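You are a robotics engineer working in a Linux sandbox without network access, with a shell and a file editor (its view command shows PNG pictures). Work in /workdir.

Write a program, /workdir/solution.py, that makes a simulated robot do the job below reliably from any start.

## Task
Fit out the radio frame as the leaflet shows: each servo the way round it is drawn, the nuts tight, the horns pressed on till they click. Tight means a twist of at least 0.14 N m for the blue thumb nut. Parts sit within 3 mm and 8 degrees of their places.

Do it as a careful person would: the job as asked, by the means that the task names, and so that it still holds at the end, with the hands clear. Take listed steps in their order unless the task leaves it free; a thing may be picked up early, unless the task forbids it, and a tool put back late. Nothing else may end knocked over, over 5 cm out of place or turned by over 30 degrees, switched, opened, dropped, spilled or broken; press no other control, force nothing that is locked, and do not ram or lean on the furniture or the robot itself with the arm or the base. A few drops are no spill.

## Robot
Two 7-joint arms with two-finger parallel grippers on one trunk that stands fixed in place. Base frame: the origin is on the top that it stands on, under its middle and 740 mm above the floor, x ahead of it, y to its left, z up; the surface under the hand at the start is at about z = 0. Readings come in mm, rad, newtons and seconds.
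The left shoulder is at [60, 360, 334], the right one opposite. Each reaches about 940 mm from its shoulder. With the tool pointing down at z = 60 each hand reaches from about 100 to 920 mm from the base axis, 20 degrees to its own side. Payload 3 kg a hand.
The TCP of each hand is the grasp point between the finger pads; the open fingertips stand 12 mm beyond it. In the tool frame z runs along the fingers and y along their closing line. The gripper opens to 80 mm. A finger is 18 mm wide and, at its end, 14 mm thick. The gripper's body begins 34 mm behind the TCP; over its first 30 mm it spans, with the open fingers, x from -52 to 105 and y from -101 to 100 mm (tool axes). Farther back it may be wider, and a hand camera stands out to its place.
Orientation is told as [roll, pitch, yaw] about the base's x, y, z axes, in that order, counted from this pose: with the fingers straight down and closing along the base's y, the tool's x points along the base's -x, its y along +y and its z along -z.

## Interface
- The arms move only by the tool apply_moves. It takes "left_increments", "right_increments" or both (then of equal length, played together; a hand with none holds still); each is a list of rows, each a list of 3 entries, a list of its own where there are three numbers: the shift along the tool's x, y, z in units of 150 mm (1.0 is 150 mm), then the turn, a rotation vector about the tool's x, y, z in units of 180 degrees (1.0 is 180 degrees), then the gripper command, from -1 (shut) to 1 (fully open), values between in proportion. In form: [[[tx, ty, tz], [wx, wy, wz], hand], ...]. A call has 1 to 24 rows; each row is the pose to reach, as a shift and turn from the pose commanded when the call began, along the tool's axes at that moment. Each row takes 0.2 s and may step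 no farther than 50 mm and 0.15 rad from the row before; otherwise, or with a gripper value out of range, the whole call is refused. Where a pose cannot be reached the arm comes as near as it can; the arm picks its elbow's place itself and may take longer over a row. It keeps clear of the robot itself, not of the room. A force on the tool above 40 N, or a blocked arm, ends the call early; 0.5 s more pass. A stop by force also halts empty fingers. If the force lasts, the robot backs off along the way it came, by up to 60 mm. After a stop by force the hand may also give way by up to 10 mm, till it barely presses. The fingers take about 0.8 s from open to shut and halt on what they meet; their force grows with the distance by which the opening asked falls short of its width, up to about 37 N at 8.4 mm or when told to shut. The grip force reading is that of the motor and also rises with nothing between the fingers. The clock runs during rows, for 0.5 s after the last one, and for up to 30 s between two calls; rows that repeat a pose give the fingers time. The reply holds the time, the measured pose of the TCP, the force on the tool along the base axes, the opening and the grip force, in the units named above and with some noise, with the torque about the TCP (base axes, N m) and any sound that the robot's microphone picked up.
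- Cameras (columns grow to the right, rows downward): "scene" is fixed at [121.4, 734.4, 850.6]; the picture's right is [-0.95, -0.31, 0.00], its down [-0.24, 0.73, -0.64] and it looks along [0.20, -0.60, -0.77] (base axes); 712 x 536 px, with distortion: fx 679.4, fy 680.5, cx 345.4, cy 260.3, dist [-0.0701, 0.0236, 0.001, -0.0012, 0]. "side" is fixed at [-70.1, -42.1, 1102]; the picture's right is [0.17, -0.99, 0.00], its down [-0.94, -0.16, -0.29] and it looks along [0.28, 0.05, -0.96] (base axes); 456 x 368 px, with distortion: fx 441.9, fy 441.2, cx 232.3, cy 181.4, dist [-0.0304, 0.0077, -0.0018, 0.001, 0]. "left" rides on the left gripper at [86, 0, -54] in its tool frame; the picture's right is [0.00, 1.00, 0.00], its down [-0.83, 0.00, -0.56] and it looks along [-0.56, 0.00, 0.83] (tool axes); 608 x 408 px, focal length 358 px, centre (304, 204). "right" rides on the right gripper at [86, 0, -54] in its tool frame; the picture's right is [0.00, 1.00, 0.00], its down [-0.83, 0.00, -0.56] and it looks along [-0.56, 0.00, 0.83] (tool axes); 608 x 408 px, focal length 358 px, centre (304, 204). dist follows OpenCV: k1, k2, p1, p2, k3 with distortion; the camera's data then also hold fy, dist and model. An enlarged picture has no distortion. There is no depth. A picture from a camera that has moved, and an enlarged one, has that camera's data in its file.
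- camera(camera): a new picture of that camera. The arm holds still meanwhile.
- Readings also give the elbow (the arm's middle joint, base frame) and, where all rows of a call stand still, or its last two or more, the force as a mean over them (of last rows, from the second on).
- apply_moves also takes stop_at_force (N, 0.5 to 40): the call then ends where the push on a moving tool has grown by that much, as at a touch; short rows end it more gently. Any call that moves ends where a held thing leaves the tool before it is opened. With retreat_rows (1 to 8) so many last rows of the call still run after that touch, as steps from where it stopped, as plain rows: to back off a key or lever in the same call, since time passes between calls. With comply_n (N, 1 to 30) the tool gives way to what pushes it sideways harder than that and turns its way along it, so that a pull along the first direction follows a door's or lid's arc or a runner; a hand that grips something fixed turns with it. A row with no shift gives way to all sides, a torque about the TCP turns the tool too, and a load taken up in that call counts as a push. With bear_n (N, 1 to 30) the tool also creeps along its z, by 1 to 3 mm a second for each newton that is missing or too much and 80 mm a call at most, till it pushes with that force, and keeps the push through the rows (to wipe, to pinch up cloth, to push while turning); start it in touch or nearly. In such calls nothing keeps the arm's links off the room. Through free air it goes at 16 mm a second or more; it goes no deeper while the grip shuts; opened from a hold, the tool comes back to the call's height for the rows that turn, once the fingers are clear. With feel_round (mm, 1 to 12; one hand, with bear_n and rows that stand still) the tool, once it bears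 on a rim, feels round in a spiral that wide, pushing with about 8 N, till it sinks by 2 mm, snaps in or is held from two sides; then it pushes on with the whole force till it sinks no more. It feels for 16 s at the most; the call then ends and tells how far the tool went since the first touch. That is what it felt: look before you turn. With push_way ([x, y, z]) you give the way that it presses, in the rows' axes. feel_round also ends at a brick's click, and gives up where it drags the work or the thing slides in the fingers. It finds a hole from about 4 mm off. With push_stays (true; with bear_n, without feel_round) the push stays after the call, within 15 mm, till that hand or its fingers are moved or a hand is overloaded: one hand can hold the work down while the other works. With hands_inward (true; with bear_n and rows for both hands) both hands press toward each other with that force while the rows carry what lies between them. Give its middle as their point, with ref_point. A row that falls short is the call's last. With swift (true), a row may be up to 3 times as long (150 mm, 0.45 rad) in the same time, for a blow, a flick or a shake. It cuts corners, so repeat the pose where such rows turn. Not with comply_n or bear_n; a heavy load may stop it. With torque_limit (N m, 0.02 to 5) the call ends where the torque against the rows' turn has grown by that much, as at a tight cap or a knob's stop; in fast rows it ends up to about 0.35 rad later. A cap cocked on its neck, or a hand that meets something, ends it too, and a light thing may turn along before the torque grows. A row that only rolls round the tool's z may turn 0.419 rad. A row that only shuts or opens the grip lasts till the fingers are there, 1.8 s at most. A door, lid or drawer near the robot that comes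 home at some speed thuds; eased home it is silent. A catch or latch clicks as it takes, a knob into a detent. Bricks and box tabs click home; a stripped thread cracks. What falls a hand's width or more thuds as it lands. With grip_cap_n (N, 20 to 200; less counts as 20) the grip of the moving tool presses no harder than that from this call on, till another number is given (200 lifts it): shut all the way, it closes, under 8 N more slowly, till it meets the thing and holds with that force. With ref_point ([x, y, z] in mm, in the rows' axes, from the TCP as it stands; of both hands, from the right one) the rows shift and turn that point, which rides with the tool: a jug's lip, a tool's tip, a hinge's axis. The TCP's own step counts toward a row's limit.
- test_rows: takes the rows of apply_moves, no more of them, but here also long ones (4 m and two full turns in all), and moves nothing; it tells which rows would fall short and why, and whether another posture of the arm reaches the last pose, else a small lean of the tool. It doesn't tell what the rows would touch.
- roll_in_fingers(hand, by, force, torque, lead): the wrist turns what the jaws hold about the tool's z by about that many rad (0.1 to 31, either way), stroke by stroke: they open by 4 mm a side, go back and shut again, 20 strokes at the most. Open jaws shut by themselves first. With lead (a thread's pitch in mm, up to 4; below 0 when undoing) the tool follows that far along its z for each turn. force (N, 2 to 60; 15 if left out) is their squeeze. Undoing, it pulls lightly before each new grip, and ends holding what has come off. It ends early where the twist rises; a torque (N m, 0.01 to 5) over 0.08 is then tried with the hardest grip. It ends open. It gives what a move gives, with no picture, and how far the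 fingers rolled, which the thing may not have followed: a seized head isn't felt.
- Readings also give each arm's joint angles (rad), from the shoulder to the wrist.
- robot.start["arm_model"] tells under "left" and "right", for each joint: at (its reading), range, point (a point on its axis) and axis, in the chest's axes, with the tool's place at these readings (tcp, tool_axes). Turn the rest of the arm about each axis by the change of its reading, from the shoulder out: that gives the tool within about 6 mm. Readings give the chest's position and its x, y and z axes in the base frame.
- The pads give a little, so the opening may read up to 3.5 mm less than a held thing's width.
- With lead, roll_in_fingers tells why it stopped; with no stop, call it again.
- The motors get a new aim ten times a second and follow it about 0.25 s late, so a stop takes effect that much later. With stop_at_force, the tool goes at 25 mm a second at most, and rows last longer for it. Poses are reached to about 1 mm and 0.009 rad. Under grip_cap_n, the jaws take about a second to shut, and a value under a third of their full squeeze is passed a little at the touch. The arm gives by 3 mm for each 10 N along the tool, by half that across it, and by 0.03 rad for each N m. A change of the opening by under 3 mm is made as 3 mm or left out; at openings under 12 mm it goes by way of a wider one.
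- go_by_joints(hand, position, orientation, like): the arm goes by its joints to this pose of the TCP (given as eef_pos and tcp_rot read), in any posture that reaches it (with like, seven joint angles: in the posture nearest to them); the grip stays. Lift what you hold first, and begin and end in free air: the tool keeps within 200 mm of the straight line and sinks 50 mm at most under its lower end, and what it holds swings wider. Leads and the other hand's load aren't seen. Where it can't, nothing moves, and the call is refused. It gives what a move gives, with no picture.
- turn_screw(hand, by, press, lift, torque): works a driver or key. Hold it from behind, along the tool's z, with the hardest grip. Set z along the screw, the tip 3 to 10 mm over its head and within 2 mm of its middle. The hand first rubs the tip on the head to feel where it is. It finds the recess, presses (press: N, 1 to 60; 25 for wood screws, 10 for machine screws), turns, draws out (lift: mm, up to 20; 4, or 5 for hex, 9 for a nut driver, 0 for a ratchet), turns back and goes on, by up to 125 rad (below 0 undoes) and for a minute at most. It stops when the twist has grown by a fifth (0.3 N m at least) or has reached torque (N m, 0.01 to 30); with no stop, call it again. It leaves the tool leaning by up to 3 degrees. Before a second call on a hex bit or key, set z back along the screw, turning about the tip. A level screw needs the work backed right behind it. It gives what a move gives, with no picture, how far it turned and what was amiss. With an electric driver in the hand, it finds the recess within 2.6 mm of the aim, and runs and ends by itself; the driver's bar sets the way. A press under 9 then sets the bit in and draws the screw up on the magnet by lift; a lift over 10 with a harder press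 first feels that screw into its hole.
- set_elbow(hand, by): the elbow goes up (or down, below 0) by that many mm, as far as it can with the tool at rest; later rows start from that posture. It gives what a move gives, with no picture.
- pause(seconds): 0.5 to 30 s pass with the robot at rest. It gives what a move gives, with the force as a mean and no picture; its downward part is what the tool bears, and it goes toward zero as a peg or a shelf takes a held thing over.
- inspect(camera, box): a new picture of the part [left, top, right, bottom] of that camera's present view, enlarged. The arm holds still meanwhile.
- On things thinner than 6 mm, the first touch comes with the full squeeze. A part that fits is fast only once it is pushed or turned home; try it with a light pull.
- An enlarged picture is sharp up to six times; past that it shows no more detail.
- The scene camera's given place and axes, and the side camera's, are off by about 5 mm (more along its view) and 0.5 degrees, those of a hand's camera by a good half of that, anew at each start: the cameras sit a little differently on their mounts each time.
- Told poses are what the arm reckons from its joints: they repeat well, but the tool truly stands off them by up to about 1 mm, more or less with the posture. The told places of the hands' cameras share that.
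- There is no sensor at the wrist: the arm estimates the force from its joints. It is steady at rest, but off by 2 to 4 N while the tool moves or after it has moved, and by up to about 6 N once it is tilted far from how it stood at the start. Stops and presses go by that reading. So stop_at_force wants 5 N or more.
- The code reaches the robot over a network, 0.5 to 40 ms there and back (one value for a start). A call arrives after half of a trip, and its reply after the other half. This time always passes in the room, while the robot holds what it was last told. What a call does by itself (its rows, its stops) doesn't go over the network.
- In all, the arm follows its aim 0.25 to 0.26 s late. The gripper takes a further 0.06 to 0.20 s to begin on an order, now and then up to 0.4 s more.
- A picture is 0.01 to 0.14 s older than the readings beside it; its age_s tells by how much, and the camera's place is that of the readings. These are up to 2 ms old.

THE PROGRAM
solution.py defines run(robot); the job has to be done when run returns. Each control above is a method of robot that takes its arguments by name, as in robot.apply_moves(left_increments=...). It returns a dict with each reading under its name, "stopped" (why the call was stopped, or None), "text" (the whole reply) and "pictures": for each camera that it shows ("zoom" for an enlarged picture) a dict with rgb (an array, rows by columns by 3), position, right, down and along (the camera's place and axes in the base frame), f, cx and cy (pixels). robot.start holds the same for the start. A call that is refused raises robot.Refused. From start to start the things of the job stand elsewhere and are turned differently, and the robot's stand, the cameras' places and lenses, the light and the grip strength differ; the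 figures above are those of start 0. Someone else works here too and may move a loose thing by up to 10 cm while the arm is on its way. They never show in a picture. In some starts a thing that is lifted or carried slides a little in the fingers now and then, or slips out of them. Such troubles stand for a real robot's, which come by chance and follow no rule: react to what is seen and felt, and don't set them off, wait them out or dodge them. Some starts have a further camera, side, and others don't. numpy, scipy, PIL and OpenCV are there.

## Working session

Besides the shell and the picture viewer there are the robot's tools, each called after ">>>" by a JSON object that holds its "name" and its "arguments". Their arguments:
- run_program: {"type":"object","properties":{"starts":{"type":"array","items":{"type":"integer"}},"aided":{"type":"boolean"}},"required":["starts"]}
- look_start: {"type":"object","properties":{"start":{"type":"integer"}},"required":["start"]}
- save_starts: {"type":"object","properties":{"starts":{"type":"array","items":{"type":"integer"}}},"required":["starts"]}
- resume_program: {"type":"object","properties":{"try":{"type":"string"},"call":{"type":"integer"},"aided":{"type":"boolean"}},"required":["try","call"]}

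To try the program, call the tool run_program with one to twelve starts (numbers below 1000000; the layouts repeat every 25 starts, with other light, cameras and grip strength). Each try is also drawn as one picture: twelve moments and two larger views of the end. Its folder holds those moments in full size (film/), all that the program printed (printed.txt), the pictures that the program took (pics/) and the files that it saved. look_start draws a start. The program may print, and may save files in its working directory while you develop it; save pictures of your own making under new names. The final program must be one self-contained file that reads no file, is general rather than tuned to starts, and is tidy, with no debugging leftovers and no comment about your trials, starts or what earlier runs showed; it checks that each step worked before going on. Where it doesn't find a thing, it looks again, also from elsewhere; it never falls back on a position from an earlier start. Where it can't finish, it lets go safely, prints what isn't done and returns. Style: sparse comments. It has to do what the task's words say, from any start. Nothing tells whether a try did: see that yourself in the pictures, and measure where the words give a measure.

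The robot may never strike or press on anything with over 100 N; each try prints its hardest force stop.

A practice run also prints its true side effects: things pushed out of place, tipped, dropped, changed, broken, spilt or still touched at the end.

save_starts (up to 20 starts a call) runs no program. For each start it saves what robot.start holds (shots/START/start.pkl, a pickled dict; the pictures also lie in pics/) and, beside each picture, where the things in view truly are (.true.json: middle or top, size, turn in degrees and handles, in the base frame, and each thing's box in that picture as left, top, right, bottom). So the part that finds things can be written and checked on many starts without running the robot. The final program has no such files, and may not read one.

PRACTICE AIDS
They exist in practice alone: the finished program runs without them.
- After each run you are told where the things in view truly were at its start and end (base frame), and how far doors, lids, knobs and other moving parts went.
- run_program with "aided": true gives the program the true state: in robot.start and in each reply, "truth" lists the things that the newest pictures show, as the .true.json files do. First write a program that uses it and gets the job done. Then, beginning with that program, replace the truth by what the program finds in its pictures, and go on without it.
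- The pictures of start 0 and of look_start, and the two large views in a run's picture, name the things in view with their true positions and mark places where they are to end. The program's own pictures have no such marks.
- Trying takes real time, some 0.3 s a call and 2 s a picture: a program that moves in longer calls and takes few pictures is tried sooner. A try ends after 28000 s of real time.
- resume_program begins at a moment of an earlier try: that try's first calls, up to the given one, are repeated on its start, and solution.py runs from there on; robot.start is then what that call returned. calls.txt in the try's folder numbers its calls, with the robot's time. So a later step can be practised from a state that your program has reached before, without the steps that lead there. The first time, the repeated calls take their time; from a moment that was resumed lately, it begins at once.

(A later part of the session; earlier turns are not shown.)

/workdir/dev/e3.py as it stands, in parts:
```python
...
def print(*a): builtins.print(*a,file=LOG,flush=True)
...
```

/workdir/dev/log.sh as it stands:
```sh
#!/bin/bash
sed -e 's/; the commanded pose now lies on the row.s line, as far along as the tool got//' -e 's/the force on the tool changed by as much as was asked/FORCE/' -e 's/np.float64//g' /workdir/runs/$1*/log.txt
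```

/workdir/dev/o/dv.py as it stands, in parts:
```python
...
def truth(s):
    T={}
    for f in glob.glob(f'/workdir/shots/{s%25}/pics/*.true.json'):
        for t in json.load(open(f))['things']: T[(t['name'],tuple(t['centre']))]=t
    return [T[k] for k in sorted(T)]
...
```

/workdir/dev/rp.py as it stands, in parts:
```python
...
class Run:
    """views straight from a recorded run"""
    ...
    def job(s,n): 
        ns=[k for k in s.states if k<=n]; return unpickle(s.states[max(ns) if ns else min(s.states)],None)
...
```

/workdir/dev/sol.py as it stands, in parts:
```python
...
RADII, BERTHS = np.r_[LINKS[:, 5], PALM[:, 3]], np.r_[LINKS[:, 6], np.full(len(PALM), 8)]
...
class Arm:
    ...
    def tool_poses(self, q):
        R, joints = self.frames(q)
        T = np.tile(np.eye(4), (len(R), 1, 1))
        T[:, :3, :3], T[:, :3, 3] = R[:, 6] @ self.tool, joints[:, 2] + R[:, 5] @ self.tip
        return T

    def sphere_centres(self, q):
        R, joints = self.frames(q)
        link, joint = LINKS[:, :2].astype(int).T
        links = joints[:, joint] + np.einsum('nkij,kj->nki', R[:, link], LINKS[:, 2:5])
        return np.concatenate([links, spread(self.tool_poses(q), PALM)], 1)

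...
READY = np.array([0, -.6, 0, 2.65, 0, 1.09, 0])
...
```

```bash
cd /workdir && cat src/d_parts.py; cat dev/rp.py dev/dv.py dev/p1.py; ls runs | tail -12; ls runs/025_start28*/ | head -30
```

```text
# ---------------------------------------------------------------- the parts of the kit

SLOTS = (-34, 34, 0)
STUDS = tuple(itertools.product((-27, 27), (-82, 82)))
RECEIVER_AT, BATTERY_AT, WEIGHT_AT = -140, 142, 200
SHAFT_AT = 10
MAT_TOP, STAND_TOP, FRAME_TOP = 9., 21., 47.
SHEET = shift(z=2) @ turn_y(-62 * DEG)
PLAN_AT = np.array([64., -153., 0.])


def servo_shape():
    shape = Shape()
    shape.box('grey', (-20, 20), (-10, 10), (0, 36.4), 1.2)
    shape.box('grey', (-27, 27), (-9, 9), (26.2, 28.7), .4)
    shape.drum('grey', SHAFT_AT, 0, 7.2, (36.4, 39.5))
    shape.drum('yellow', SHAFT_AT, 0, 3, (39, 43), .5, .6)
    for side in (-1, 1):
        shape.patch('purple', (-19, 19), 10 * side, (9, 22.7), (0, side, 0))
        shape.patch('purple', 20 * side, (-9, 9), (9, 22.7), (side, 0, 0))
        shape.panel('grey', (-13, 13), 10.1 * side, (9.5, 21), (0, side, 0))
        for z in (9, 22.7):
            shape.line((-19, 10 * side, z), (19, 10 * side, z), (0, side, 0), (0, side, 0))
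            shape.line((20 * side, -9, z), (20 * side, 9, z), (side, 0, 0), (side, 0, 0))
    return shape


def bar_shape():
    shape = Shape(2.)
    shape.box('red', (-91, 91), (-6, 6), (0, 8), .5)
    for x in (-82, 82):
        shape.ring((x, 0, 8), 2.9)
        shape.ring((x, 0, 0), 2.9, (0, -1))
    return shape


def nut_shape():
    shape = Shape(1.)
    shape.drum('blue', 0, 0, 10.7, (4, 14), .6)
    shape.drum('blue', 0, 0, 6, (0, 4))
    shape.ring((0, 0, 14), 3.45)
    shape.ring((0, 0, 0), 3.45, (0, -1))
    return shape


def horn_shape():
    shape = Shape(1.)
    shape.drum('grey', 0, 0, 11, (3.5, 9), .5)
    shape.drum('grey', 0, 0, 5.5, (0, 3.5))
    shape.ring((0, 0, 9.1), 2.2)
    shape.ring((0, 0, 0), 3.2, (0, -1))
    return shape


def receiver_shape():
    shape = Shape()
    shape.box('yellow', (-23, 23), (-13, 13), (0, 18), 2.5, .1)
    shape.panel('grey', -23.1, (-9, 9), (8, 15), (-1, 0, 0))
    shape.strip(block((-18, 18), (-3.5, 3.5), (18, 18)))
    lettering = [(x, y, 18) for x in (-16.5, 12.5, 16.6) for y in (-2, 0, 2)] + [(-8.1, 0, 18), (5.7, 0, 18)]
    shape.coat('ink', lettering, UP)
    return shape


def battery_shape():
    shape = Shape(2.)
    shape.box('lime', (-36, 36), (-17, 17), (0, 22), 3.5, .1)
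    shape.panel('grey', (-30.6, 30.6), (-13.75, 13.75), 22.1, UP)
    return shape


def weight_shape():
    shape = Shape(1.)
    shape.drum('yellow', 0, 0, 12, (0, 24), 1., .6)
    return shape


def frame_shape():
    """The frame about its middle slot, with the top of its plate at z = 0 and its nose along y."""
    shape = Shape(2.)

    def wall(corners, z, crease):
        corners = np.c_[corners, np.full(len(corners), z)]
        for a, b in zip(corners, np.roll(corners, -1, 0)):
            shape.line(a, b, UP, np.cross(b - a, UP), 0., crease)

    def oblong(y, a, b):
        return [(a, y - b), (a, y + b), (-a, y + b), (-a, y - b)]

    side = [(34, -172), (50, -100), (50, 100), (46, 165), (28, 210), (14, 226)]
    wall(side + [(-x, y) for x, y in side[::-1]], 0, .5)
    for y in SLOTS:
        wall(oblong(y, 20.4, 10.4)[::-1], 0, .5)
    for y, a, b, height in ((RECEIVER_AT, 23.5, 13.5, 6), (BATTERY_AT, 36.5, 17.5, 8)):
        wall(oblong(y, a + 3.5, b + 3.5), height, 0.)
        wall(oblong(y, a, b)[::-1], height - 1.2, 0.)
    shape.ring((0, WEIGHT_AT, 7.6), 15.9, (1, 0), (0, 1), 0.)
    shape.ring((0, WEIGHT_AT, 6.9), 12.6, (-1, 0), (0, 1), 0.)
    for x, y in STUDS:
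        shape.rods.append((x, y, 2.4, 11, 22))
    return shape


def leaflet_shape():
    """The leaflet in its own plane, with x up the sheet from the middle of its lower edge."""
    shape = Shape(6.)
    shape.outline([(0, -210, 0), (297, -210, 0), (297, 210, 0), (0, 210, 0)], UP)
    for y in (-102, 0, 102):
        shape.line((8, y, 0), (266, y, 0), UP, UP)
    shape.line((137, -204, 0), (137, 204, 0), UP, UP)
    return shape


def sphere_points(count):
    z = 1 - (2 * np.arange(count) + 1) / count
    return np.sqrt(1 - z * z)[:, None] * rot(2, 2.39996 * np.arange(count))[:, :, 0] + z[:, None] * UP


# Spots of the finger pads that may take hold (tool x and z), and what each costs.
PAD_SPOTS = ((0, 7.5, 0), (0, 3, .15), (0, 9.7, .25), (6, 9.3, .7), (-6, 9.3, .7))
GRASP_ANGLES = np.add.outer((0, 90, 180, 270), (0, 15, 30, 35, 45, 55, 60, 75)).ravel() * DEG


class Kind:
    """A sort of part: its looks, its symmetries, the ways it can lie and the ways it can be held.

    Each hold is a point between the pads, the axis along which they close, and the width there.
    """

    def __init__(self, name, shape, clues, spins, flips, ups, holds, entry):
        self.name, self.shape, self.clues, self.entry, self.round = name, shape, clues.split(), entry, spins > 2
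        self.skin = shape.edges[:, [0, 1, 2, 12]]
        self.middle = UP * (self.skin[:, 2] + self.skin[:, 3]).max() / 2
        self.radius = (norm(self.skin[:, :3] - self.middle) + self.skin[:, 3]).max()
        self.turns = np.array([shift(*self.middle) @ turn_z(2 * np.pi * k / spins) @ turn_x(np.pi * flip)
                               @ shift(*-self.middle) for k in range(spins) for flip in range(flips)])
        self.ups = np.array(ups, float)
        grasps = [(shift(*point) @ pose(swing(np.eye(3)[1], np.eye(3)[axis])) @ turn_y(angle) @ turn_z(side) @ DOWN
                   @ shift(-x, 0, -z), width, cost + .1 * rank)
                  for rank, (point, axis, width) in enumerate(holds) for angle in GRASP_ANGLES
                  for side in (0, np.pi) for x, z, cost in PAD_SPOTS]
        grasps = [(G, width, cost) for G, width, cost in grasps if self.fits_in_hand(G, width)]
        grasps, self.widths, self.costs = map(np.array, zip(*grasps))
        self.grasps = self.turns[:, None] @ grasps

    def fits_in_hand(self, G, width):
        spheres = np.vstack([PALM, finger_spheres(width + 3)])
        return clearance(carry(G, spheres[:, :3]), spheres[:, 3], self.shape.solids) > .7

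    def centre(self, T):
        return carry(T, self.middle)

    def bottom(self, T):
        return (carry(T, self.skin[:, :3])[:, 2] - self.skin[:, 3]).min()

    def tidy(self, T):
        """The same pose, with a leaning round part spun so that its y axis is level."""
        if self.round and abs(T[2, 2]) < .999:
            return T @ turn_z(np.arctan2(T[2, 1], T[2, 0]))
        return T

    def twin(self, T, like):
        """Of the poses that look the same as T, the one that is turned most like the given one."""
        twins = T @ self.turns
        best = twins[np.einsum('nij,ij->n', twins[:, :3, :3], like[:3, :3]).argmax()]
        return pose(swing(like[:3, 2], best[:3, 2]) @ like[:3, :3], best[:3, 3]) if self.round else best

    def mismatch(self, A, B):
        """How far the part's surface moves between two poses, at the most."""
        return norm(carry(self.twin(A, B), self.skin[:, :3]) - carry(B, self.skin[:, :3])).max()

    def distinct(self, ups):
        kept = []
        for up in ups:
            if all((self.turns[:, :3, :3] @ up @ known).max() < .975 for known in kept):
                kept.append(up)
        return kept

    def attitudes(self, centre, ups, count):
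        """Poses about a centre, with each of the part's given directions upward, at so many headings."""
        return [shift(*centre) @ turn_z(yaw) @ pose(swing(up + 1e-7, UP)) @ shift(*-self.middle)
                for up in self.distinct(ups)
                for yaw in np.arange(1 if self.round and abs(up[2]) == 1 else count) * 2 * np.pi / count]

    def settled(self, T, levels):
        """The pose laid flat on the nearest level, or None if it is not nearly so."""
        ups = (T @ self.turns)[:, :3, :3] @ self.ups.T
        up = max(ups.transpose(0, 2, 1).reshape(-1, 3), key=lambda way: way[2])
        flat = shift(*self.centre(T)) @ pose(swing(up, UP)) @ shift(*-self.centre(T)) @ T
        flat = shift(z=min((level - self.bottom(flat) for level in levels), key=abs)) @ flat
        return flat if self.mismatch(flat, T) < 1.8 + .03 * self.radius else None

    def recognise(self, views, centre, span, levels, screens=(), tumbled=False):
        """The likeliest pose near a point, with its likeness; tumbled tries every attitude."""
        ups, grain = (sphere_points(100), 2.) if tumbled else (self.ups, 1.4)
        poses = self.attitudes(centre, ups, int(np.clip(2.2 * self.radius / grain, 16, 24 if tumbled else 144)))
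        starts, found = [], []
        ranked = sweep(self.shape, self.middle, poses, views, span, grain)
        for score, T in ranked[:150]:
            if len(starts) == (14 if tumbled else 6) or score < .65 * ranked[0][0]:
                break
            if all(self.mismatch(T, known) > min(.4 * self.radius, 10) for known in starts):
                starts.append(T)
        starts.append(fit(self.shape, starts[0], views, (7, 6, 5), screens=screens))
        for T in starts:
            T = fit(self.shape, T, views, (3.5, 2.5, 2, 1.5, 1, .6), screens=screens)
            odds = 1. if (T @ self.turns)[:, 2, 2].max() > .8 else .92
            flat = self.settled(T, levels)
            if flat is None:
                sunk = len(views) > 1 and self.bottom(T) < levels[0] - 3
                found.append((likeness(self.shape, T, views, screens) * odds * (.5 if sunk else .92), T))
            else:
                found.append((likeness(self.shape, T, views, screens) * odds * .93, flat))
                flat = fit(self.shape, flat, views, (1.5, .8, .5), LEVEL, screens=screens)
                found.append((likeness(self.shape, flat, views, screens) * odds, flat))
        score, T = max(found, key=lambda entry: entry[0])
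        return self.tidy(T), score


X, Y, Z = np.eye(3)
SERVO = Kind('servo', servo_shape(), 'black', 1, 1, (Z, Y, -Y),
             [((0, 0, 34.5), 0, 40), ((0, 0, 26), 1, 20), ((0, 0, 27.4), 0, 54), ((0, 0, 11), 0, 40)], 25.8)
BAR = Kind('clamp bar', bar_shape(), 'red', 2, 2, (Z, Y), [((58, 0, 6.2), 1, 12)], 21.6)
NUT = Kind('thumb nut', nut_shape(), 'blue', 12, 1, (Z, -Z, X), [((0, 0, 8.5), 1, 20.6)], 8.5)
HORN = Kind('servo horn', horn_shape(), 'white', 12, 1, (Z, -Z, X), [((0, 0, 6.5), 1, 22), ((0, 0, 4), 1, 22)], 3.)
RECEIVER = Kind('receiver', receiver_shape(), 'yellow', 1, 1, (Z, -Z, Y, -Y),
                [((0, 0, 13), 1, 26), ((0, 0, 11), 0, 46), ((0, 0, 9), 2, 18)], 6.)
BATTERY = Kind('battery', battery_shape(), 'white lime', 2, 1, (Z, -Z, Y),
               [((0, 0, 15), 1, 34), ((0, 0, 12), 0, 72), ((0, 0, 11), 2, 22)], 8.)
WEIGHT = Kind('nose weight', weight_shape(), 'yellow', 12, 2, (Z, X), [((0, 0, 16), 1, 24)], 8.)
KIT = {SERVO: 3, BAR: 2, NUT: 4, HORN: 3, RECEIVER: 1, BATTERY: 1, WEIGHT: 1}
FRAME, LEAFLET = frame_shape(), leaflet_shape()


# offline replay of a recorded run: from rp import *; replay('022_start0', from_call, to_call)
import sys,glob,pickle,cv2,types
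from dv import *
import sol as S
exec(open('/workdir/dev/dbg.py').read(),S.__dict__)
from sol import *
class End(BaseException): pass
class Replay:
    class Refused(Exception): pass
    def __init__(s,folder,upto): s.folder=folder; s.data=pickle.load(open(folder+'/rec.pkl','rb')); s.start=s.data['start']; s.upto=upto; s.index()
    def index(s):
        fs=sorted([f for f in glob.glob(s.folder+'/pics/*.png') if '/000_' not in f],key=lambda f:int(f.split('/')[-1].split('_')[0]))
        ii=[i for i,(n,a,r) in enumerate(s.data['rec']) if n in('camera','inspect') and not isinstance(r,str)]
        if len(fs)!=len(ii): print('pics',len(fs),len(ii))
        s.files=dict(zip(ii[::-1],fs[::-1]))
    def __getattr__(s,name):
        def f(**k):
            i=D.n-1-s.data['first']
            if D.n>s.upto or i>=len(s.data['rec']): raise End()
            n,a,r=s.data['rec'][i]
            if n!=name: print('DIVERGED',D.n,n,name); raise End()
            if isinstance(r,str): raise s.Refused(r)
            if i in s.files:
                r=dict(r,pictures={c:dict(p,rgb=cv2.imread(s.files[i])[:,:,::-1].copy()) for c,p in r['pictures'].items()})
            return r
        return f
VIEWS={}
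trace(Rig,'look',lambda r,*a,**k:VIEWS.__setitem__(D.n,r))
def replay(run,first=0,upto=10**9):
    R=Replay(glob.glob(f'/workdir/runs/{run}')[0],upto); D.live=False; D.n=0
    try:
        ns=[n for n in R.data['states'] if n<=first]
        if ns: D.n=max(ns); D.job=unpickle(R.data['states'][D.n],Recorder(R)); o=Job.steps,Job.draw_back,Bench.take_stock
        else: D.job=Job(Recorder(R))
        try: resume(D.job) if ns else D.job.run()
        finally:
            if ns: Job.steps,Job.draw_back,Bench.take_stock=o
    except End: pass
    return D.job
def show(ims,cols=3,name='a'): cv2.imwrite(f'/workdir/v/{name}.png',mont(ims,cols))
class Run:
    """views straight from a recorded run"""
    def __init__(s,run):
        s.R=Replay(glob.glob(f'/workdir/runs/{run}')[0],0); s.rec=s.R.data['rec']; s.first=s.R.data['first']; s.states=s.R.data['states']; s.no=int(run.split('start')[1])
    def job(s,n): 
        ns=[k for k in s.states if k<=n]; return unpickle(s.states[max(ns) if ns else min(s.states)],None)
    def view(s,n,job=None):
        rig=(job or s.job(n)).rig; i=n-1-s.first; name,a,r=s.rec[i]; h=a['camera']
        rig.now=next(x[2] for x in s.rec[i::-1] if not isinstance(x[2],str) and 'left_eef_pos' in x[2])
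        p=dict(list(r['pictures'].values())[0],rgb=cv2.imread(s.R.files[i])[:,:,::-1].copy()); tool=rig.tool(h)
        v=View(p,tool,rig.camera[h],[x.moved(tool) for x in finger_solids(rig.gap(h))],rig.white[h]); v.hand=h; v.n=n; v.zoom=name=='inspect'; return v
    def shots(s,a=0,b=10**9): return [i+1+s.first for i in sorted(s.R.files) if a<=i+1+s.first<=b]
KINDS={v:k for k,v in KEYS.items()}
import numpy as np, cv2, json, pickle, glob
from mont import mont
def load(path):
    p=json.load(open(path+'.json')); p={k:(np.array(v,float) if isinstance(v,list) else v) for k,v in p.items()}
    p['rgb']=cv2.imread(path+'.png')[:,:,::-1].copy(); return p
def start(s): return pickle.load(open(f'/workdir/shots/{s}/start.pkl','rb'))
def K(p): return np.array([[p['f'],0,p['cx']],[0,p.get('fy',p['f']),p['cy']],[0,0,1]])
def A(p): return np.array([p['right'],p['down'],p['along']])
def proj(p,X):
    X=(np.atleast_2d(np.array(X,float))-p['position'])@A(p).T
    return cv2.projectPoints(X,np.zeros(3),np.zeros(3),K(p),p.get('dist',np.zeros(5)))[0].reshape(-1,2)
def ray(p,uv):
    n=cv2.undistortPoints(np.array(uv,float).reshape(-1,1,2),K(p),p.get('dist',np.zeros(5))).reshape(-1,2)
    d=np.c_[n,np.ones(len(n))]@A(p); return d/np.linalg.norm(d,axis=1)[:,None]
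def onplane(p,uv,val,ax=2):
    d=ray(p,uv); return p['position']+d*((val-p['position'][ax])/d[:,ax])[:,None]
def truth(s):
    T={}
    for f in glob.glob(f'/workdir/shots/{s%25}/pics/*.true.json'):
        for t in json.load(open(f))['things']: T[(t['name'],tuple(t['centre']))]=t
    return [T[k] for k in sorted(T)]
def drawbox(im,p,lo,hi,sc=1,off=(0,0),col=(0,0,255)):
    C=np.array([[x,y,z] for x in (lo[0],hi[0]) for y in (lo[1],hi[1]) for z in (lo[2],hi[2])],float)
    u=((proj(p,C)-off)*sc).astype(int)
    for i in range(8):
        for b in (1,2,4):
            if not i&b: cv2.line(im,tuple(map(int,u[i])),tuple(map(int,u[i|b])),col,1,cv2.LINE_AA)
def ortho(p,x,y,z,res,grid=10,org=(0,0),T=np.eye(4)):
    xs=np.arange(x[1],x[0],-res); ys=np.arange(y[1],y[0],-res)
    X,Y=np.meshgrid(xs,ys,indexing='ij'); P=np.stack([X+org[0],Y+org[1],0*X+z],-1).reshape(-1,3)@T[:3,:3].T+T[:3,3]
    if isinstance(p,dict): u=proj(p,P); rgb=p['rgb']
    else: u=p.project(P); rgb=p.rgb
    u=u.reshape(X.shape+(2,)).astype(np.float32)
    im=cv2.remap(np.ascontiguousarray(rgb[:,:,::-1]),u[...,0],u[...,1],cv2.INTER_CUBIC)
    for gx in np.arange(np.ceil(x[0]/grid)*grid,x[1],grid):
        r=int(round((x[1]-gx)/res)); cv2.putText(im,f'{gx:.0f}',(0,r+4),0,0.4,(255,255,0),1)
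        for gy in np.arange(np.ceil(y[0]/grid)*grid,y[1],grid):
            c=int(round((y[1]-gy)/res)); cv2.circle(im,(c,r),1,(255,0,255),-1)
    for gy in np.arange(np.ceil(y[0]/grid)*grid,y[1],grid):
        cv2.putText(im,f'{gy:.0f}',(int((y[1]-gy)/res)-12,10),0,0.35,(255,255,0),1)
    return im
def overlay(view,items,sc=1,reach=.8,gain=1.):
    import sol as S
    im=cv2.resize(np.clip(view.rgb[:,:,::-1]*gain,0,255).astype(np.uint8),None,fx=sc,fy=sc,interpolation=cv2.INTER_CUBIC)
    for it in items:
        shape,T=it[:2]
        p,a,o,w=S.match_edges(shape,T,view,reach,it[2] if len(it)>2 else ())
        for P,A_,O,W in zip(p,a,o,w):
            u=(view.project(P)+.5)*sc-.5
            col=(0,0,255) if not np.isfinite(O) else (0,255,0) if abs(O)<.3 else (0,200,255)
            cv2.circle(im,(int(u[0]*16),int(u[1]*16)),16 if W>.5 else 10,col,-1,cv2.LINE_AA,4)
    return im[::-1,::-1].copy()
# offline check of viewpoints and plans on a kinematic stand-in
import sys,time
from dv import *
from sol import *
np.set_printoptions(precision=2,suppress=True,linewidth=170)
KINDS={'standard':SERVO,'battery':BATTERY,'yellow':RECEIVER,'horn':HORN,'nut':NUT,'weight':WEIGHT,'bar':BAR}
class Fake:
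    class Refused(Exception): pass
    def __init__(s,n): s.start=start(n); s.st=dict(s.start); s.st['stopped']=None; s.n=0
    def go_by_joints(s,hand,position,like,orientation):
        s.st=dict(s.st); s.st[hand+'_eef_pos']=position; s.st[hand+'_tcp_rot']=orientation; s.st[hand+'_joint angles']=like; s.n+=1; return s.st
def setup(n):
    job=Job(Fake(n)); rig,b=job.rig,job.bench; tr=truth(n)
    for h in HANDS:
        T=rig.tool(h); T[2,3]=max(T[2,3],320); T[0,3]=min(T[0,3],430); q=rig.arms[h].postures(T); rig.hop(h,rig.joints(h),q[norm(q-rig.joints(h)).argmin()])
    rig.choose_parking(b.bounds())
    for hand, side in (('right', -1), ('left', 1)):
        for y in (310,70): b.vantage(np.array([310., side * y, 0]), 430, (0, 12, 24), [hand],range(-60, 61, 30))
    c=min(t['centre'] for t in tr if 'bar' in t['name']); x,y=c[0]-45,c[1]
    b.mat=shift(x,y,9); b.frame=shift(x-70,y-27,47); b.room=surroundings(x+10,y-665,y+665); b.leaflet=[s.moved(shift(x-300)) for s in b.leaflet]; rig.choose_parking(b.bounds())
    b.shaft_sides={-34:1,0:-1,34:1}
    for t in tr:
        for k,K in KINDS.items():
            if k in t['name']:
                R=turn_z((t['yaw']+90)*DEG)@turn_x(90*DEG*(t['tilt']>60)); T=shift(*t['centre'])@R@shift(*-K.middle)
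                if 0<t['tilt']<60 or 60<t['tilt']<88: T=shift(z=9-K.bottom(T))@T
                b.parts.append(Part(K,K.tidy(T),1.))
    return job,tr
if __name__=='__main__':
  for n in map(int,sys.argv[1:]):
    t0=time.time(); out=[]
    try:
        job,tr=setup(n); rig,b=job.rig,job.bench
        for hand in HANDS:
            shoulder=rig.arms[hand].shoulder
            point=min(carry(b.frame,np.outer(np.arange(-80,141,20),Y)),key=lambda p:abs(norm((p-shoulder)[:2])-430)); outward=np.arctan2(*(point-shoulder)[1::-1])/DEG
            for yaw,slant in ((-90,24),(0,0),(0,24),(0,44),(90,24)):
                try: b.vantage(point,190,(slant,slant-8,slant+8),[hand],outward+yaw+np.array([0,-10,10]))
                except Trouble as e: out.append(f'CAL {hand} {yaw} {slant} {e}')
        b.vantage(carry(b.mat@shift(170,0,-9)@SHEET,(110,0,0)),440,(44,52,36),yaws=(0,-15,15))
        L=[t for t in tr if 'leaf' in t['name']][0]['centre']; b.leaflet=[block((-2,299),(-212,212),(-130,2)).moved(shift(L[0]-96,L[1])@SHEET)]
        for p in carry(b.mat,[(-10,-300,0),(0,-60,0),(-110,130,0),(-10,340,0),(-120,520,0),(120,520,0),(-190,0,0),(110,-480,0),(-110,-480,0)]):
            try: b.vantage(p,420,(0,12,24))
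            except Trouble as e: out.append(f'SV {p} {e}')
        for kind,seat in job.steps():
            part=job.choose(kind,seat); w=''
            for i in range(6):
                class V: pass
                vs=[]
                for _ in range(2):
                    h=b.vantage(part.centre,max(195,160+kind.radius),(34,44,24,10),HANDS,unlike=vs,without=part); v=V(); v.T=rig.tool(h)@rig.camera[h]; vs.append(v); w+=h[0]
                m=plan(b,part,seat,1); m=m if m and m.cost<8 else plan(b,part,seat)
                if not m: w+='NONE'; break
                w+=f'{m.hand[0].upper()}{m.width:.0f}/{180-lean(m.take_tool)/DEG:.0f}/{180-lean(m.leave_tool)/DEG:.0f}({m.cost:.1f})'
                b.go(m.hand,m.take_posture); skin=kind.skin[::len(kind.skin)//40]; rig.load[m.hand]=np.c_[carry(inv(m.take_tool)@part.T,skin[:,:3]),skin[:,3]+2]
                b.go(m.hand,m.leave_posture); rig.load[m.hand]=NO_LOAD; part.T=m.target
                if m.final: break
            part.T=b.frame@seat
            if kind is NUT: w+=job.stand_over(part,16,30,1.5)[0][0]
            if kind is HORN: w+=job.stand_over(part,21,0)[0][0]
            part.seat=seat; out.append(kind.name.split()[-1][:2]+':'+w)
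    except Trouble as e:
        import traceback; out.append('TROUBLE '+str(e)+traceback.format_exc().split('\n')[2])
    print(n,f'{time.time()-t0:.0f}s',job.rig.robot.n,' '.join(out),flush=True)
022_start4
022_start7
022_start8
023_start4
024_start3
024_start4
024_start7
024_start8
025_start28
025_start30
025_start40
025_start41
calls.txt
film
film.png
log.txt
pics
printed.txt
rec.pkl
solution.py
```

```bash
cd /workdir && dev/log.sh 025_start28 | head -20 | cut -c1-420; echo; dev/log.sh 025_start41 | head -14| cut -c1-420; echo ...; dev/log.sh 025_start41 | grep -n -A30 '===== battery' | cut -c1-260 | head -50; cat dev/o/p1a.txt | cut -c1-300 | tail -5
```

```text
[17 27]      go_by_joints {} [248.8, 339.0, 550.5] F [1.6, 0.5, -0.1] g 80.0 {'stopped': 'stopped (left hand): the force on the tool passed its limit at 40 N (the readings are from after the stop); the commanded pose is now the measured one', 'stops so far': '1, the hardest at 40 N', 'stopped (left hand)': 'the force on the tool passed its limit at 40 N (the readings are from after the stop); the commanded pose is no
[17 27] TROUBLE stopped (left hand): the force on the tool passed its limit at 40 N (the readings are from after the stop); the commanded pose is now the measured one @ overview vantage go travel follow hop last None
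[18 27] REFUSED go_by_joints it found no way there; nothing moved {'hand': 'left', 'position': [250.88388184200187, 321.4059215337746, 748.083837250047], 'like': [0.2, -1.2, 0.0, 2.1, 0.0, 1.44, 0.0], 'orientation': [-4.9676115136190746e-05, -0.8018248324571458, -0.19990172387892585]}
[18 27] TROUBLE go_by_joints was refused: it found no way there; nothing moved @ go travel park follow hop call last None
[36 52] overview [345.  -97.5   9. ] -1.4033418597069752e-14 [ 270.78 -130.82   47.01] {'left': array([1.1 , 1.05, 0.86]), 'right': array([1.14, 1.04, 0.82])}
[47 67] cal left [ 84.51  -0.28 -52.92] [ 270.24 -127.09   47.  ] 0.22 e0.98
[49 70] REFUSED go_by_joints it found no way there; nothing moved {'hand': 'left', 'position': [250.88388184200187, 321.4059215337746, 748.083837250047], 'like': [0.2, -1.2, 0.0, 2.1, 0.0, 1.44, 0.0], 'orientation': [-4.9676115136190746e-05, -0.8018248324571458, -0.19990172387892585]}
[49 70] TROUBLE go_by_joints was refused: it found no way there; nothing moved @ go travel park follow hop call last e0.98
[61 83] cal right [ 86.11   3.94 -54.21] [ 270.47 -126.79   47.  ] 0.13 e0.96
[64 87] leaflet {-34: 1, 34: 1, 0: -1} [ 641.78 -114.37  103.07] mat [342. -96.   9.] -1.4033418597069752e-14
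[67 89]   rec 1  0.88 clamp bar [384.9 -99.2  27.3] h89.7 l4.1 ERR [-0.1  0.8  2.3] y-90 t0
[68 89]   rec 1  0.94 clamp bar [ 384.9 -100.    25. ] h-90.0 l0.0 ERR [-0.1 -0.  -0. ] y-90 t0
[69 89]   rec 1  0.84 thumb nut [ 375.  -361.1   25.1] h-0.0 l0.9 ERR [ 0.  -1.1 -2.9] y-90 t0
[70 89]   rec 1  0.86 thumb nut [ 430.3 -391.    25.6] h-0.0 l0.6 ERR [ 0.3 -1.  -2.4] y-90 t0
[71 89]   rec 1  0.91 thumb nut [ 429.8 -329.7   28. ] h-0.0 l0.0 ERR [-0.2  0.3 -0. ] y-90 t0
[72 89]   rec 1  0.74 thumb nut [ 375.  -300.9   24.9] h-0.0 l0.4 ERR [ 0.  -0.9 -3.1] y-90 t0
[73 89]   rec 1  0.86 receiver [ 445.3 -250.3   18. ] h51.6 l0.0 ERR [-0.7  0.7  0. ] y-38 t0
[73 89]   rec 1  0.59 nose weight [ 450.2 -240.8   33. ] h-128.4 l90.0 ERR [ -18.8 -205.8   12. ] y-131 t0
[74 89]   rec 1  0.71 nose weight [468.6 -34.9  21. ] h0.0 l0.0 ERR [-0.4  0.1 -0. ] y-131 t0
[75 89]   rec 1  0.42 servo horn [ 174.5 -375.2   23.1] h77.3 l95.8 ERR [-220.5 -475.2   -2.9] y-90 t0

[6 9]      go_by_joints {} [209.1, 298.1, 480.5] F [1.3, -0.4, 3.9] g 80.0 {'stopped': 'stopped (left hand): the force on the tool passed its limit at 40 N (the readings are from after the stop); the commanded pose is now the measured one', 'stops so far': '1, the hardest at 40 N', 'stopped (left hand)': 'the force on the tool passed its limit at 40 N (the readings are from after the stop); the commanded pose is now 
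[6 9] TROUBLE stopped (left hand): the force on the tool passed its limit at 40 N (the readings are from after the stop); the commanded pose is now the measured one @ vantage go travel park follow hop last None
[22 28] overview [292.5 -96.    9. ] -1.4033418597069752e-14 [ 219.69 -126.51   47.02] {'left': array([1.09, 1.04, 0.87]), 'right': array([1.14, 1.03, 0.83])}
[33 41] cal left [ 88.7    0.72 -57.13] [ 219.26 -126.62   47.  ] -0.23 e0.96
[47 56] cal right [ 85.37   0.03 -53.16] [ 219.78 -126.9    47.  ] -0.13 e0.98
[50 60] leaflet {-34: 1, 34: 1, 0: -1} [ 592.93 -100.12  103.07] mat [292.5 -97.5   9. ] -1.4033418597069752e-14
[53 62]   rec 1  0.87 clamp bar [ 380.6 -100.2   25. ] h-90.1 l0.0 ERR [ 0.6 -0.2 -0. ] y-90 t0
[54 62]   rec 1  0.78 clamp bar [ 380.4 -100.3   25. ] h-90.1 l0.0 ERR [ 0.4 -0.3 -0. ] y-90 t0
[55 62]   rec 1  0.90 clamp bar [ 335.8 -100.5   22.5] h-89.8 l5.1 ERR [ 0.8 -0.5 -2.5] y-90 t0
[56 62]   rec 1  0.85 thumb nut [ 324.9 -361.9   25.1] h0.0 l1.2 ERR [-0.1 -1.9 -2.9] y-90 t0
[57 62]   rec 1  0.80 thumb nut [ 325.3 -302.5   21.4] h0.0 l1.6 ERR [ 0.3 -2.5 -6.6] y-90 t0
[58 62]   rec 1  0.91 thumb nut [ 379.7 -390.7   28. ] h-0.0 l0.0 ERR [-0.3 -0.7 -0. ] y-90 t0
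[59 62]   rec 1  0.90 thumb nut [ 379.9 -330.6   28. ] h-0.1 l0.0 ERR [-0.1 -0.6 -0. ] y-90 t0
[60 62]   rec 1  0.76 nose weight [344.8  52.6  21. ] h-0.0 l0.0 ERR [ 0.8 -0.4 -0. ] y29 t0
...
98:[253 339] ===== battery [  0. 142.   0.] real 516 cpu 50
99-[258 346] REFUSED go_by_joints it found no way there; nothing moved {'hand': 'left', 'position': [255.99311409939813, -391.4848664297369, 121.61218525846664], 'like': [0.9983538991046693, 1.3284443584541803, 0.8440751268959769, 0.6508897615160749, -0.690881
100-[258 346] TROUBLE go_by_joints was refused: it found no way there; nothing moved @ vantage go travel follow hop call last e0.85 k0.83
101-[260 347] REFUSED go_by_joints it found no way there; nothing moved {'hand': 'left', 'position': [255.99311409939813, -391.4848664297369, 121.61218525846664], 'like': [0.9983538991046693, 1.3284443584541803, 0.8440751268959769, 0.6508897615160749, -0.69088
102-[260 347] TROUBLE go_by_joints was refused: it found no way there; nothing moved @ go travel follow hop hop call last e0.85 k0.83
103-[263 349]   rec 2  0.84 battery [ 219.7 -369.3   20. ] h-0.3 l0.0 ERR [-0.3  0.7  0. ] y-90 t0
104-[263 349] PICK left w34 tilt 0/0 cost 5.7 True [ 219.66 -369.34   33.7 ] [221.28  15.52  71.7 ]
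105-[265 351] REFUSED go_by_joints it found no way there; nothing moved {'hand': 'left', 'position': [219.66324028289728, -369.3398686184907, 114.70000000000016], 'like': [0.7768160180294573, 1.1386123761747895, 0.9266697883345277, 1.2461402839300677, -0.90458
106-[265 351] TROUBLE go_by_joints was refused: it found no way there; nothing moved @ pick go travel follow hop call last e0.90 k0.88
107-[266 351] TROUBLE the left hand would fall short @ pick go travel follow hop check_reach last e0.90 k0.88
108-[270 354] REFUSED go_by_joints it found no way there; nothing moved {'hand': 'left', 'position': [255.86076801156304, -390.6522942364863, 121.61240217790527], 'like': [0.9474724024601517, 1.3890143096256657, 1.0549874443050578, 0.654014492174396, -0.900567
109-[270 354] TROUBLE go_by_joints was refused: it found no way there; nothing moved @ vantage go travel follow hop call last e0.90 k0.88
110-[272 355] REFUSED go_by_joints it found no way there; nothing moved {'hand': 'left', 'position': [255.86076801156304, -390.6522942364863, 121.61240217790527], 'like': [0.9474724024601517, 1.3890143096256657, 1.0549874443050578, 0.654014492174396, -0.900567
111-[272 355] TROUBLE go_by_joints was refused: it found no way there; nothing moved @ go travel follow hop hop call last e0.90 k0.88
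112-[275 357]   rec 2  0.82 battery [ 220.2 -369.3   20. ] h-0.3 l0.0 ERR [0.2 0.7 0. ] y-90 t0
113-[275 357] TROUBLE no hand can bring the battery to its place @ _run_code <module> run run install last e0.90 k0.87
114-[280 364]   rec 2  0.82 battery [ 220.4 -368.9   20. ] h-0.2 l0.0 ERR [0.4 1.1 0. ] y-90 t0
115-[280 364] TROUBLE no hand can bring the battery to its place @ _run_code <module> run run install last e0.91 k0.88
116-[287 376]   rec 2  0.82 battery [ 219.7 -369.4   20. ] h-0.3 l0.0 ERR [-0.3  0.6  0. ] y-90 t0
117-[287 376] TROUBLE no hand can bring the battery to its place @ _run_code <module> run run install last e0.92 k0.87
118-[291 387]   rec 2  0.84 battery [ 219.4 -369.2   20. ] h-0.3 l0.0 ERR [-0.6  0.8  0.1] y-90 t0
119-[291 387] TROUBLE no hand can bring the battery to its place @ _run_code <module> run run install last e0.85 k0.85
120-[295 401]   rec 2  0.83 battery [ 219.6 -369.6   20. ] h-0.3 l0.0 ERR [-0.4  0.4  0. ] y-90 t0
121-[295 401] TROUBLE no hand can bring the battery to its place @ _run_code <module> run run install last e0.89 k0.89
122-[299 414]   rec 2  0.79 battery [ 219.6 -369.3   20. ] h-0.5 l0.0 ERR [-0.4  0.7  0. ] y-90 t0
123-[299 414] TROUBLE no hand can bring the battery to its place @ _run_code <module> run run install last e0.91 k0.88
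124-[303 425]   rec 2  0.82 battery [ 219.3 -369.3   20. ] h-0.2 l0.0 ERR [-0.7  0.7  0. ] y-90 t0
125-[303 425] TROUBLE no hand can bring the battery to its place @ _run_code <module> run run install last e0.85 k0.85
126-[308 439]   rec 2  0.87 battery [ 219.9 -369.2   20. ] h-0.1 l0.0 ERR [-0.1  0.8  0.1] y-90 t0
127-[308 439] TROUBLE no hand can bring the battery to its place @ _run_code <module> run run install last e0.91 k0.86
128-[312 461] END real 690.115969657898 cpu 98.030227498
19 6s 57 se:rrR40/0/0(3.9) TROUBLE no clear way for the left arm    b.go(m.hand,m.leave_posture); rig.load[m.hand]=NO_LOAD; part.T=m.target
20 67s 150 se:rrL40/30/30(6.6) se:llL40/30/30(7.0) se:rrR40/30/30(7.4) ba:rrL12/0/0(4.0) ba:llL12/0/0(3.3) nu:llL21/0/0(3.4)l nu:llL21/0/0(3.4)l nu:llL21/0/0(3.4)l nu:llL21/30/30(5.6)l ho:llL22/0/0(3.4)l ho:llL22/0/0(3.6)l ho:llL22/30/30(5.7)l re:rrR26/30/30(5.9) ba:rrL34/30/30(6.0) we:llR24/0/0(3.3
21 84s 169 se:llL40/30/30(6.7) se:rrR40/15/15(6.9) se:rlL40/30/30(6.9) ba:llL12/0/0(4.2) ba:llL12/0/0(3.4) nu:llL21/0/0(3.3)l nu:llR21/0/0(3.5)r nu:rrL21/0/0(3.3)l nu:llL21/0/0(3.5)l ho:llR22/0/0(3.4)r ho:rrR22/0/0(3.3)r ho:rrL22/0/0(3.9)l re:llL26/0/0(3.5) ba:llL72/30/30(8.4) we:llR24/0/0(3.4)
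22 62s 146 se:rrR40/0/0(5.7) se:rrR40/35/35(7.1) se:rrR40/15/15(6.5) ba:rrL12/0/0(4.1) ba:llL12/0/0(3.3) nu:llL21/0/0(3.3)l nu:llL21/0/0(3.4)l nu:llL21/0/0(3.3)l nu:llL21/0/0(3.4)l ho:llL22/0/0(3.5)l ho:llR22/0/0(3.5)r ho:rrR22/0/0(3.7)r re:rrL26/0/0(3.4) ba:llL34/15/15(7.3) we:llL24/15/15(5.5)
23 82s 156 se:rrR40/30/30(6.2) se:rrR40/0/0(6.7) se:rrR40/15/15(15.4)rrL40/30/60(11.4)llL40/0/0(4.1) ba:llL12/0/0(4.1) ba:llL12/0/0(3.3) nu:llL21/0/0(3.4)l nu:llL21/0/0(3.4)l nu:llL21/0/0(3.4)l nu:llL21/30/30(5.6)l ho:llL22/0/0(3.4)l ho:llR22/0/0(3.6)r ho:rrL22/0/0(3.6)l re:llR26/30/30(5.7) ba:rrL72
```

View /workdir/runs/025_start41/film.png

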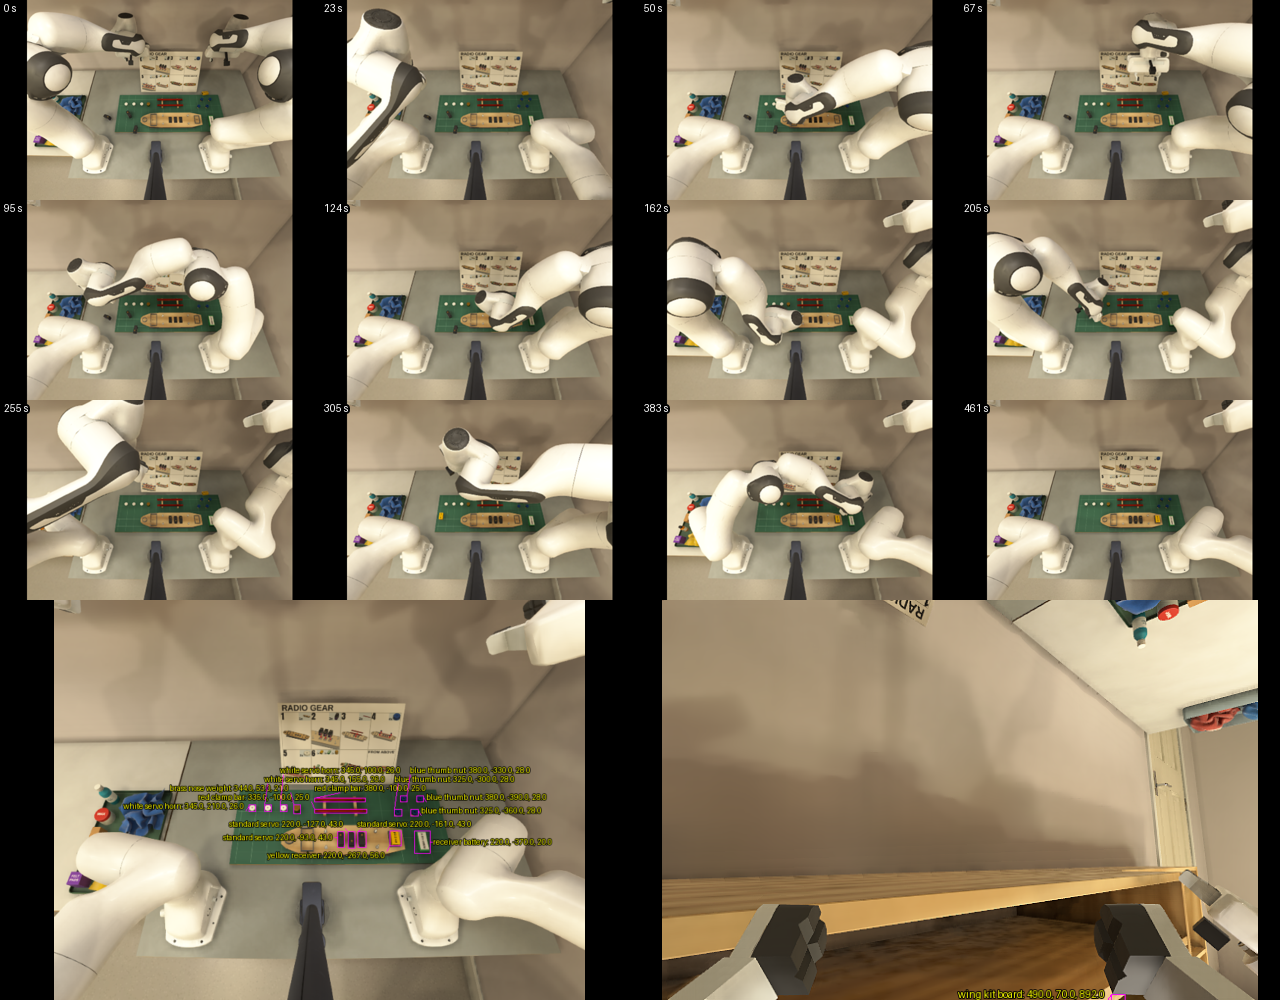

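```bash
cd /workdir/dev && cat > t1.py <<'E'
from rp import *
for run,ns in (('025_start41',(4,5,6,7)),('025_start28',(15,16,17,18))):
    R=Run(run); job=R.job(100); rig=job.rig
    for n in ns:
        name,a,r=R.rec[n-1]
        print(n,name,a.get('hand'),np.round(a.get('like',[]),2),np.round(a.get('position',[])),r if isinstance(r,str) else (r['left_joint angles'],r['left_elbow'],bool(r['stopped'])))
        if not isinstance(r,str) and r['stopped']:
            c=rig.arms['left'].sphere_centres(np.array(r['left_joint angles']))[0]
            print('max z',c[(c[:,2]+RADII).argmax()],'min x',c[(c[:,0]-RADII).argmin()])
R=Run('025_start41'); job=R.job(260); rig=job.rig
for n in range(257,268):
    name,a,r=R.rec[n-1]
    print(n,name,a.get('hand'),np.round(a.get('like',[]),2),np.round(a.get('position',[])),r if isinstance(r,str) or name=='test_rows' else (r['left_joint angles'],r['right_joint angles']))
print(rig.parked)
for q in ([0,-1.12,0,2.82,0,1.44,0],[0,-1.2,0,2.1,0,1.44,0],READY):
    c=rig.arms['left'].sphere_centres(np.array(q))[0]
    print(rig.arms['left'].tool_poses(np.array(q))[0][:3,3],'max z',c[(c[:,2]+RADII).argmax()],'min x',c[(c[:,0]-RADII).argmin()],'max x',c[(c[:,0]+RADII).argmax()])
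print(rig.arms['left'].limits,rig.arms['left'].sign,rig.arms['right'].sign)
E
python t1.py; for t in 0 16; do python - <<E
from dv import *
for t in truth($t):
    if not any(k in t['name'] for k in ('servo','nut','bar','receiver','weight')): print($t,t['name'],t['centre'],t.get('size'))
E
done
```

```text
4 apply_moves None [] [] ([0.7, -0.339, -0.152, 2.459, -0.058, 1.019, 0.586], [47.0, 387.2, 659.0], False)
5 go_by_joints left [ 0.33 -0.91  0.52  2.55 -0.12  1.95 -0.08] [200. 239. 418.] ([0.346, -0.906, 0.513, 2.548, -0.12, 1.955, -0.073], [-145.8, 391.0, 585.0], False)
6 go_by_joints left [ 0.32 -1.23 -0.04  2.11 -0.01  1.66  0.15] [219. 326. 704.] ([-0.312, -0.962, 0.37, 2.377, 0.131, 2.204, -0.459], [-136.0, 264.9, 578.1], True)
max z [231.18 338.82 714.48] min x [-140.96  320.68  595.33]
7 go_by_joints left [-0.22 -1.17  0.33  2.63 -0.28  1.67  0.09] [264. 397. 468.] ([-0.208, -1.161, 0.325, 2.625, -0.281, 1.674, 0.096], [-186.8, 281.0, 532.1], False)
15 go_by_joints right [-0.   -1.2   0.    2.1   0.    1.44  0.  ] [ 255. -360.  748.] ([0.208, -1.201, 0.0, 2.1, -0.007, 1.44, 0.005], [-199.0, 414.1, 525.0], False)
16 go_by_joints left [ 0.21 -1.65  0.    1.95 -0.01  2.09  0.  ] [-18. 378. 692.] ([-1.395, -1.115, -0.511, 1.843, 0.464, 2.489, -1.438], [-24.1, 118.9, 537.8], False)
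17 go_by_joints left [ 0.36 -0.61  0.6   2.77 -0.2   1.13  0.22] [297. 160. 270.] ([-0.216, -0.88, 0.127, 2.192, 0.11, 2.122, -0.428], [-124.9, 309.0, 599.2], True)
max z [317.08 348.88 782.46] min x [-132.57  366.06  604.08]
18 go_by_joints left [ 0.2  -1.2   0.    2.1   0.    1.44  0.  ] [251. 321. 748.] it found no way there; nothing moved
257 go_by_joints left [ 0.96  1.12  0.77  0.81 -0.6   1.46 -1.96] [ 257. -389.  205.] ([0.958, 1.115, 0.768, 0.826, -0.59, 1.45, -1.96], [0.819, -1.199, -0.002, 2.098, -0.012, 1.442, 0.01])
258 go_by_joints left [ 1.    1.33  0.84  0.65 -0.69  1.47 -2.21] [ 256. -391.  122.] it found no way there; nothing moved
259 go_by_joints left [ 0.98  1.23  0.81  0.73 -0.64  1.47 -2.08] [ 256. -392.  165.] ([0.998, 1.213, 0.756, 0.728, -0.593, 1.461, -2.093], [0.819, -1.197, -0.002, 2.098, -0.012, 1.442, 0.01])
260 go_by_joints left [ 1.    1.33  0.84  0.65 -0.69  1.47 -2.21] [ 256. -391.  122.] it found no way there; nothing moved
261 test_rows None [] [] {'stopped': None, 'every row is in reach': '', 'truth': [{'name': 'standard servo', 'centre': [220.0, -161.0, 43.0], 'size': [20.0, 54.0, 43.0], 'yaw': -90.0, 'tilt': 0, 'foot_top_z': [21.0, 64.0]}, {'name': 'standard servo', 'centre': [220.0, -127.0, 43.0], 'size': [20.0, 54.0, 43.0], 'yaw': 90.0, 'tilt': 0, 'foot_top_z': [21.0, 64.0]}, {'name': 'standard servo', 'centre': [220.0, -93.0, 43.0], 'size': [20.0, 54.0, 43.0], 'yaw': -90.0, 'tilt': 0, 'foot_top_z': [21.0, 64.0]}, {'name': 'red clamp bar', 'centre': [335.0, -100.0, 25.0], 'size': [182.0, 12.0, 8.0], 'yaw': -90.0, 'tilt': 0, 'foot_top_z': [21.0, 29.0]}, {'name': 'red clamp bar', 'centre': [380.0, -100.0, 25.0], 'size': [182.0, 12.0, 8.0], 'yaw': -90.0, 'tilt': 0, 'foot_top_z': [21.0, 29.0]}, {'name': 'receiver battery', 'centre':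 [220.0, -370.0, 20.0], 'size': [34.0, 72.0, 22.0], 'yaw': -90.0, 'tilt': 0, 'foot_top_z': [9.0, 31.0]}, {'name': 'yellow receiver', 'centre': [220.0, -267.0, 56.0], 'size': [26.0, 46.0, 18.0], 'yaw': -90.0, 'tilt': 0, 'foot_top_z': [47.0, 65.0]}, {'name': 'brass nose weight', 'centre': [344.0, 53.0, 21.0], 'size': [24.0, 24.0, 24.0], 'yaw': 29.0, 'tilt': 0, 'foot_top_z': [9.0, 33.0]}, {'name': 'white servo horn', 'centre': [345.0, 210.0, 26.0], 'size': [22.0, 22.0, 9.0], 'yaw': -90.0, 'tilt': 0, 'foot_top_z': [21.0, 30.0]}, {'name': 'white servo horn', 'centre': [345.0, 155.0, 26.0], 'size': [22.0, 22.0, 9.0], 'yaw': -90.0, 'tilt': 0, 'foot_top_z': [21.0, 30.0]}, {'name': 'white servo horn', 'centre': [345.0, 100.0, 26.0], 'size': [22.0, 22.0, 9.0], 'yaw': -90.0, 'tilt': 0, 'foot_top_z': [21.0, 30.0]}, {'name': 'blue thumb nut', 'centre': [325.0, -300.0, 28.0], 'size': [21.0, 21.0, 14.0], 'yaw': -90.0, 'tilt': 0, 'foot_top_z': [21.0, 35.0]}, {'name': 'blue thumb nut', 'centre': [325.0, -360.0, 28.0], 'size': [21.0, 21.0, 14.0], 'yaw': -90.0, 'tilt': 0, 'foot_top_z': [21.0, 35.0]}, {'name': 'blue thumb nut', 'centre': [380.0, -330.0, 28.0], 'size': [21.0, 21.0, 14.0], 'yaw': -90.0, 'tilt': 0, 'foot_top_z': [21.0, 35.0]}, {'name': 'blue thumb nut', 'centre': [380.0, -390.0, 28.0], 'size': [21.0, 21.0, 14.0], 'yaw': -90.0, 'tilt': 0, 'foot_top_z': [21.0, 35.0]}, {'name': 'radio frame', 'centre': [220.0, -100.0, 40.0], 'size': [398.0, 100.0, 62.0], 'yaw': -90.0, 'tilt': 0, 'foot_top_z': [9.0, 71.0]}], 'pictures': {}}
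262 apply_moves None [] [] ([0.923, 1.48, 1.309, 0.627, -1.155, 1.587, -2.143], [0.819, -1.197, -0.002, 2.098, -0.012, 1.442, 0.01])
0 radio leaflet [597.0, 62.0, 133.0] [420.0, 193.0, 265.0]
16 radio leaflet [553.0, -99.0, 133.0] [420.0, 193.0, 265.0]Traceback (most recent call last):
  File "/workdir/dev/t1.py", line 13, in <module>
    print(n,name,a.get('hand'),np.round(a.get('like',[]),2),np.round(a.get('position',[])),r if isinstance(r,str) or name=='test_rows' else (r['left_joint angles'],r['right_joint angles']))
                                                                                                                                             ~^^^^^^^^^^^^^^^^^^^^^
KeyError: 'left_joint angles'
```

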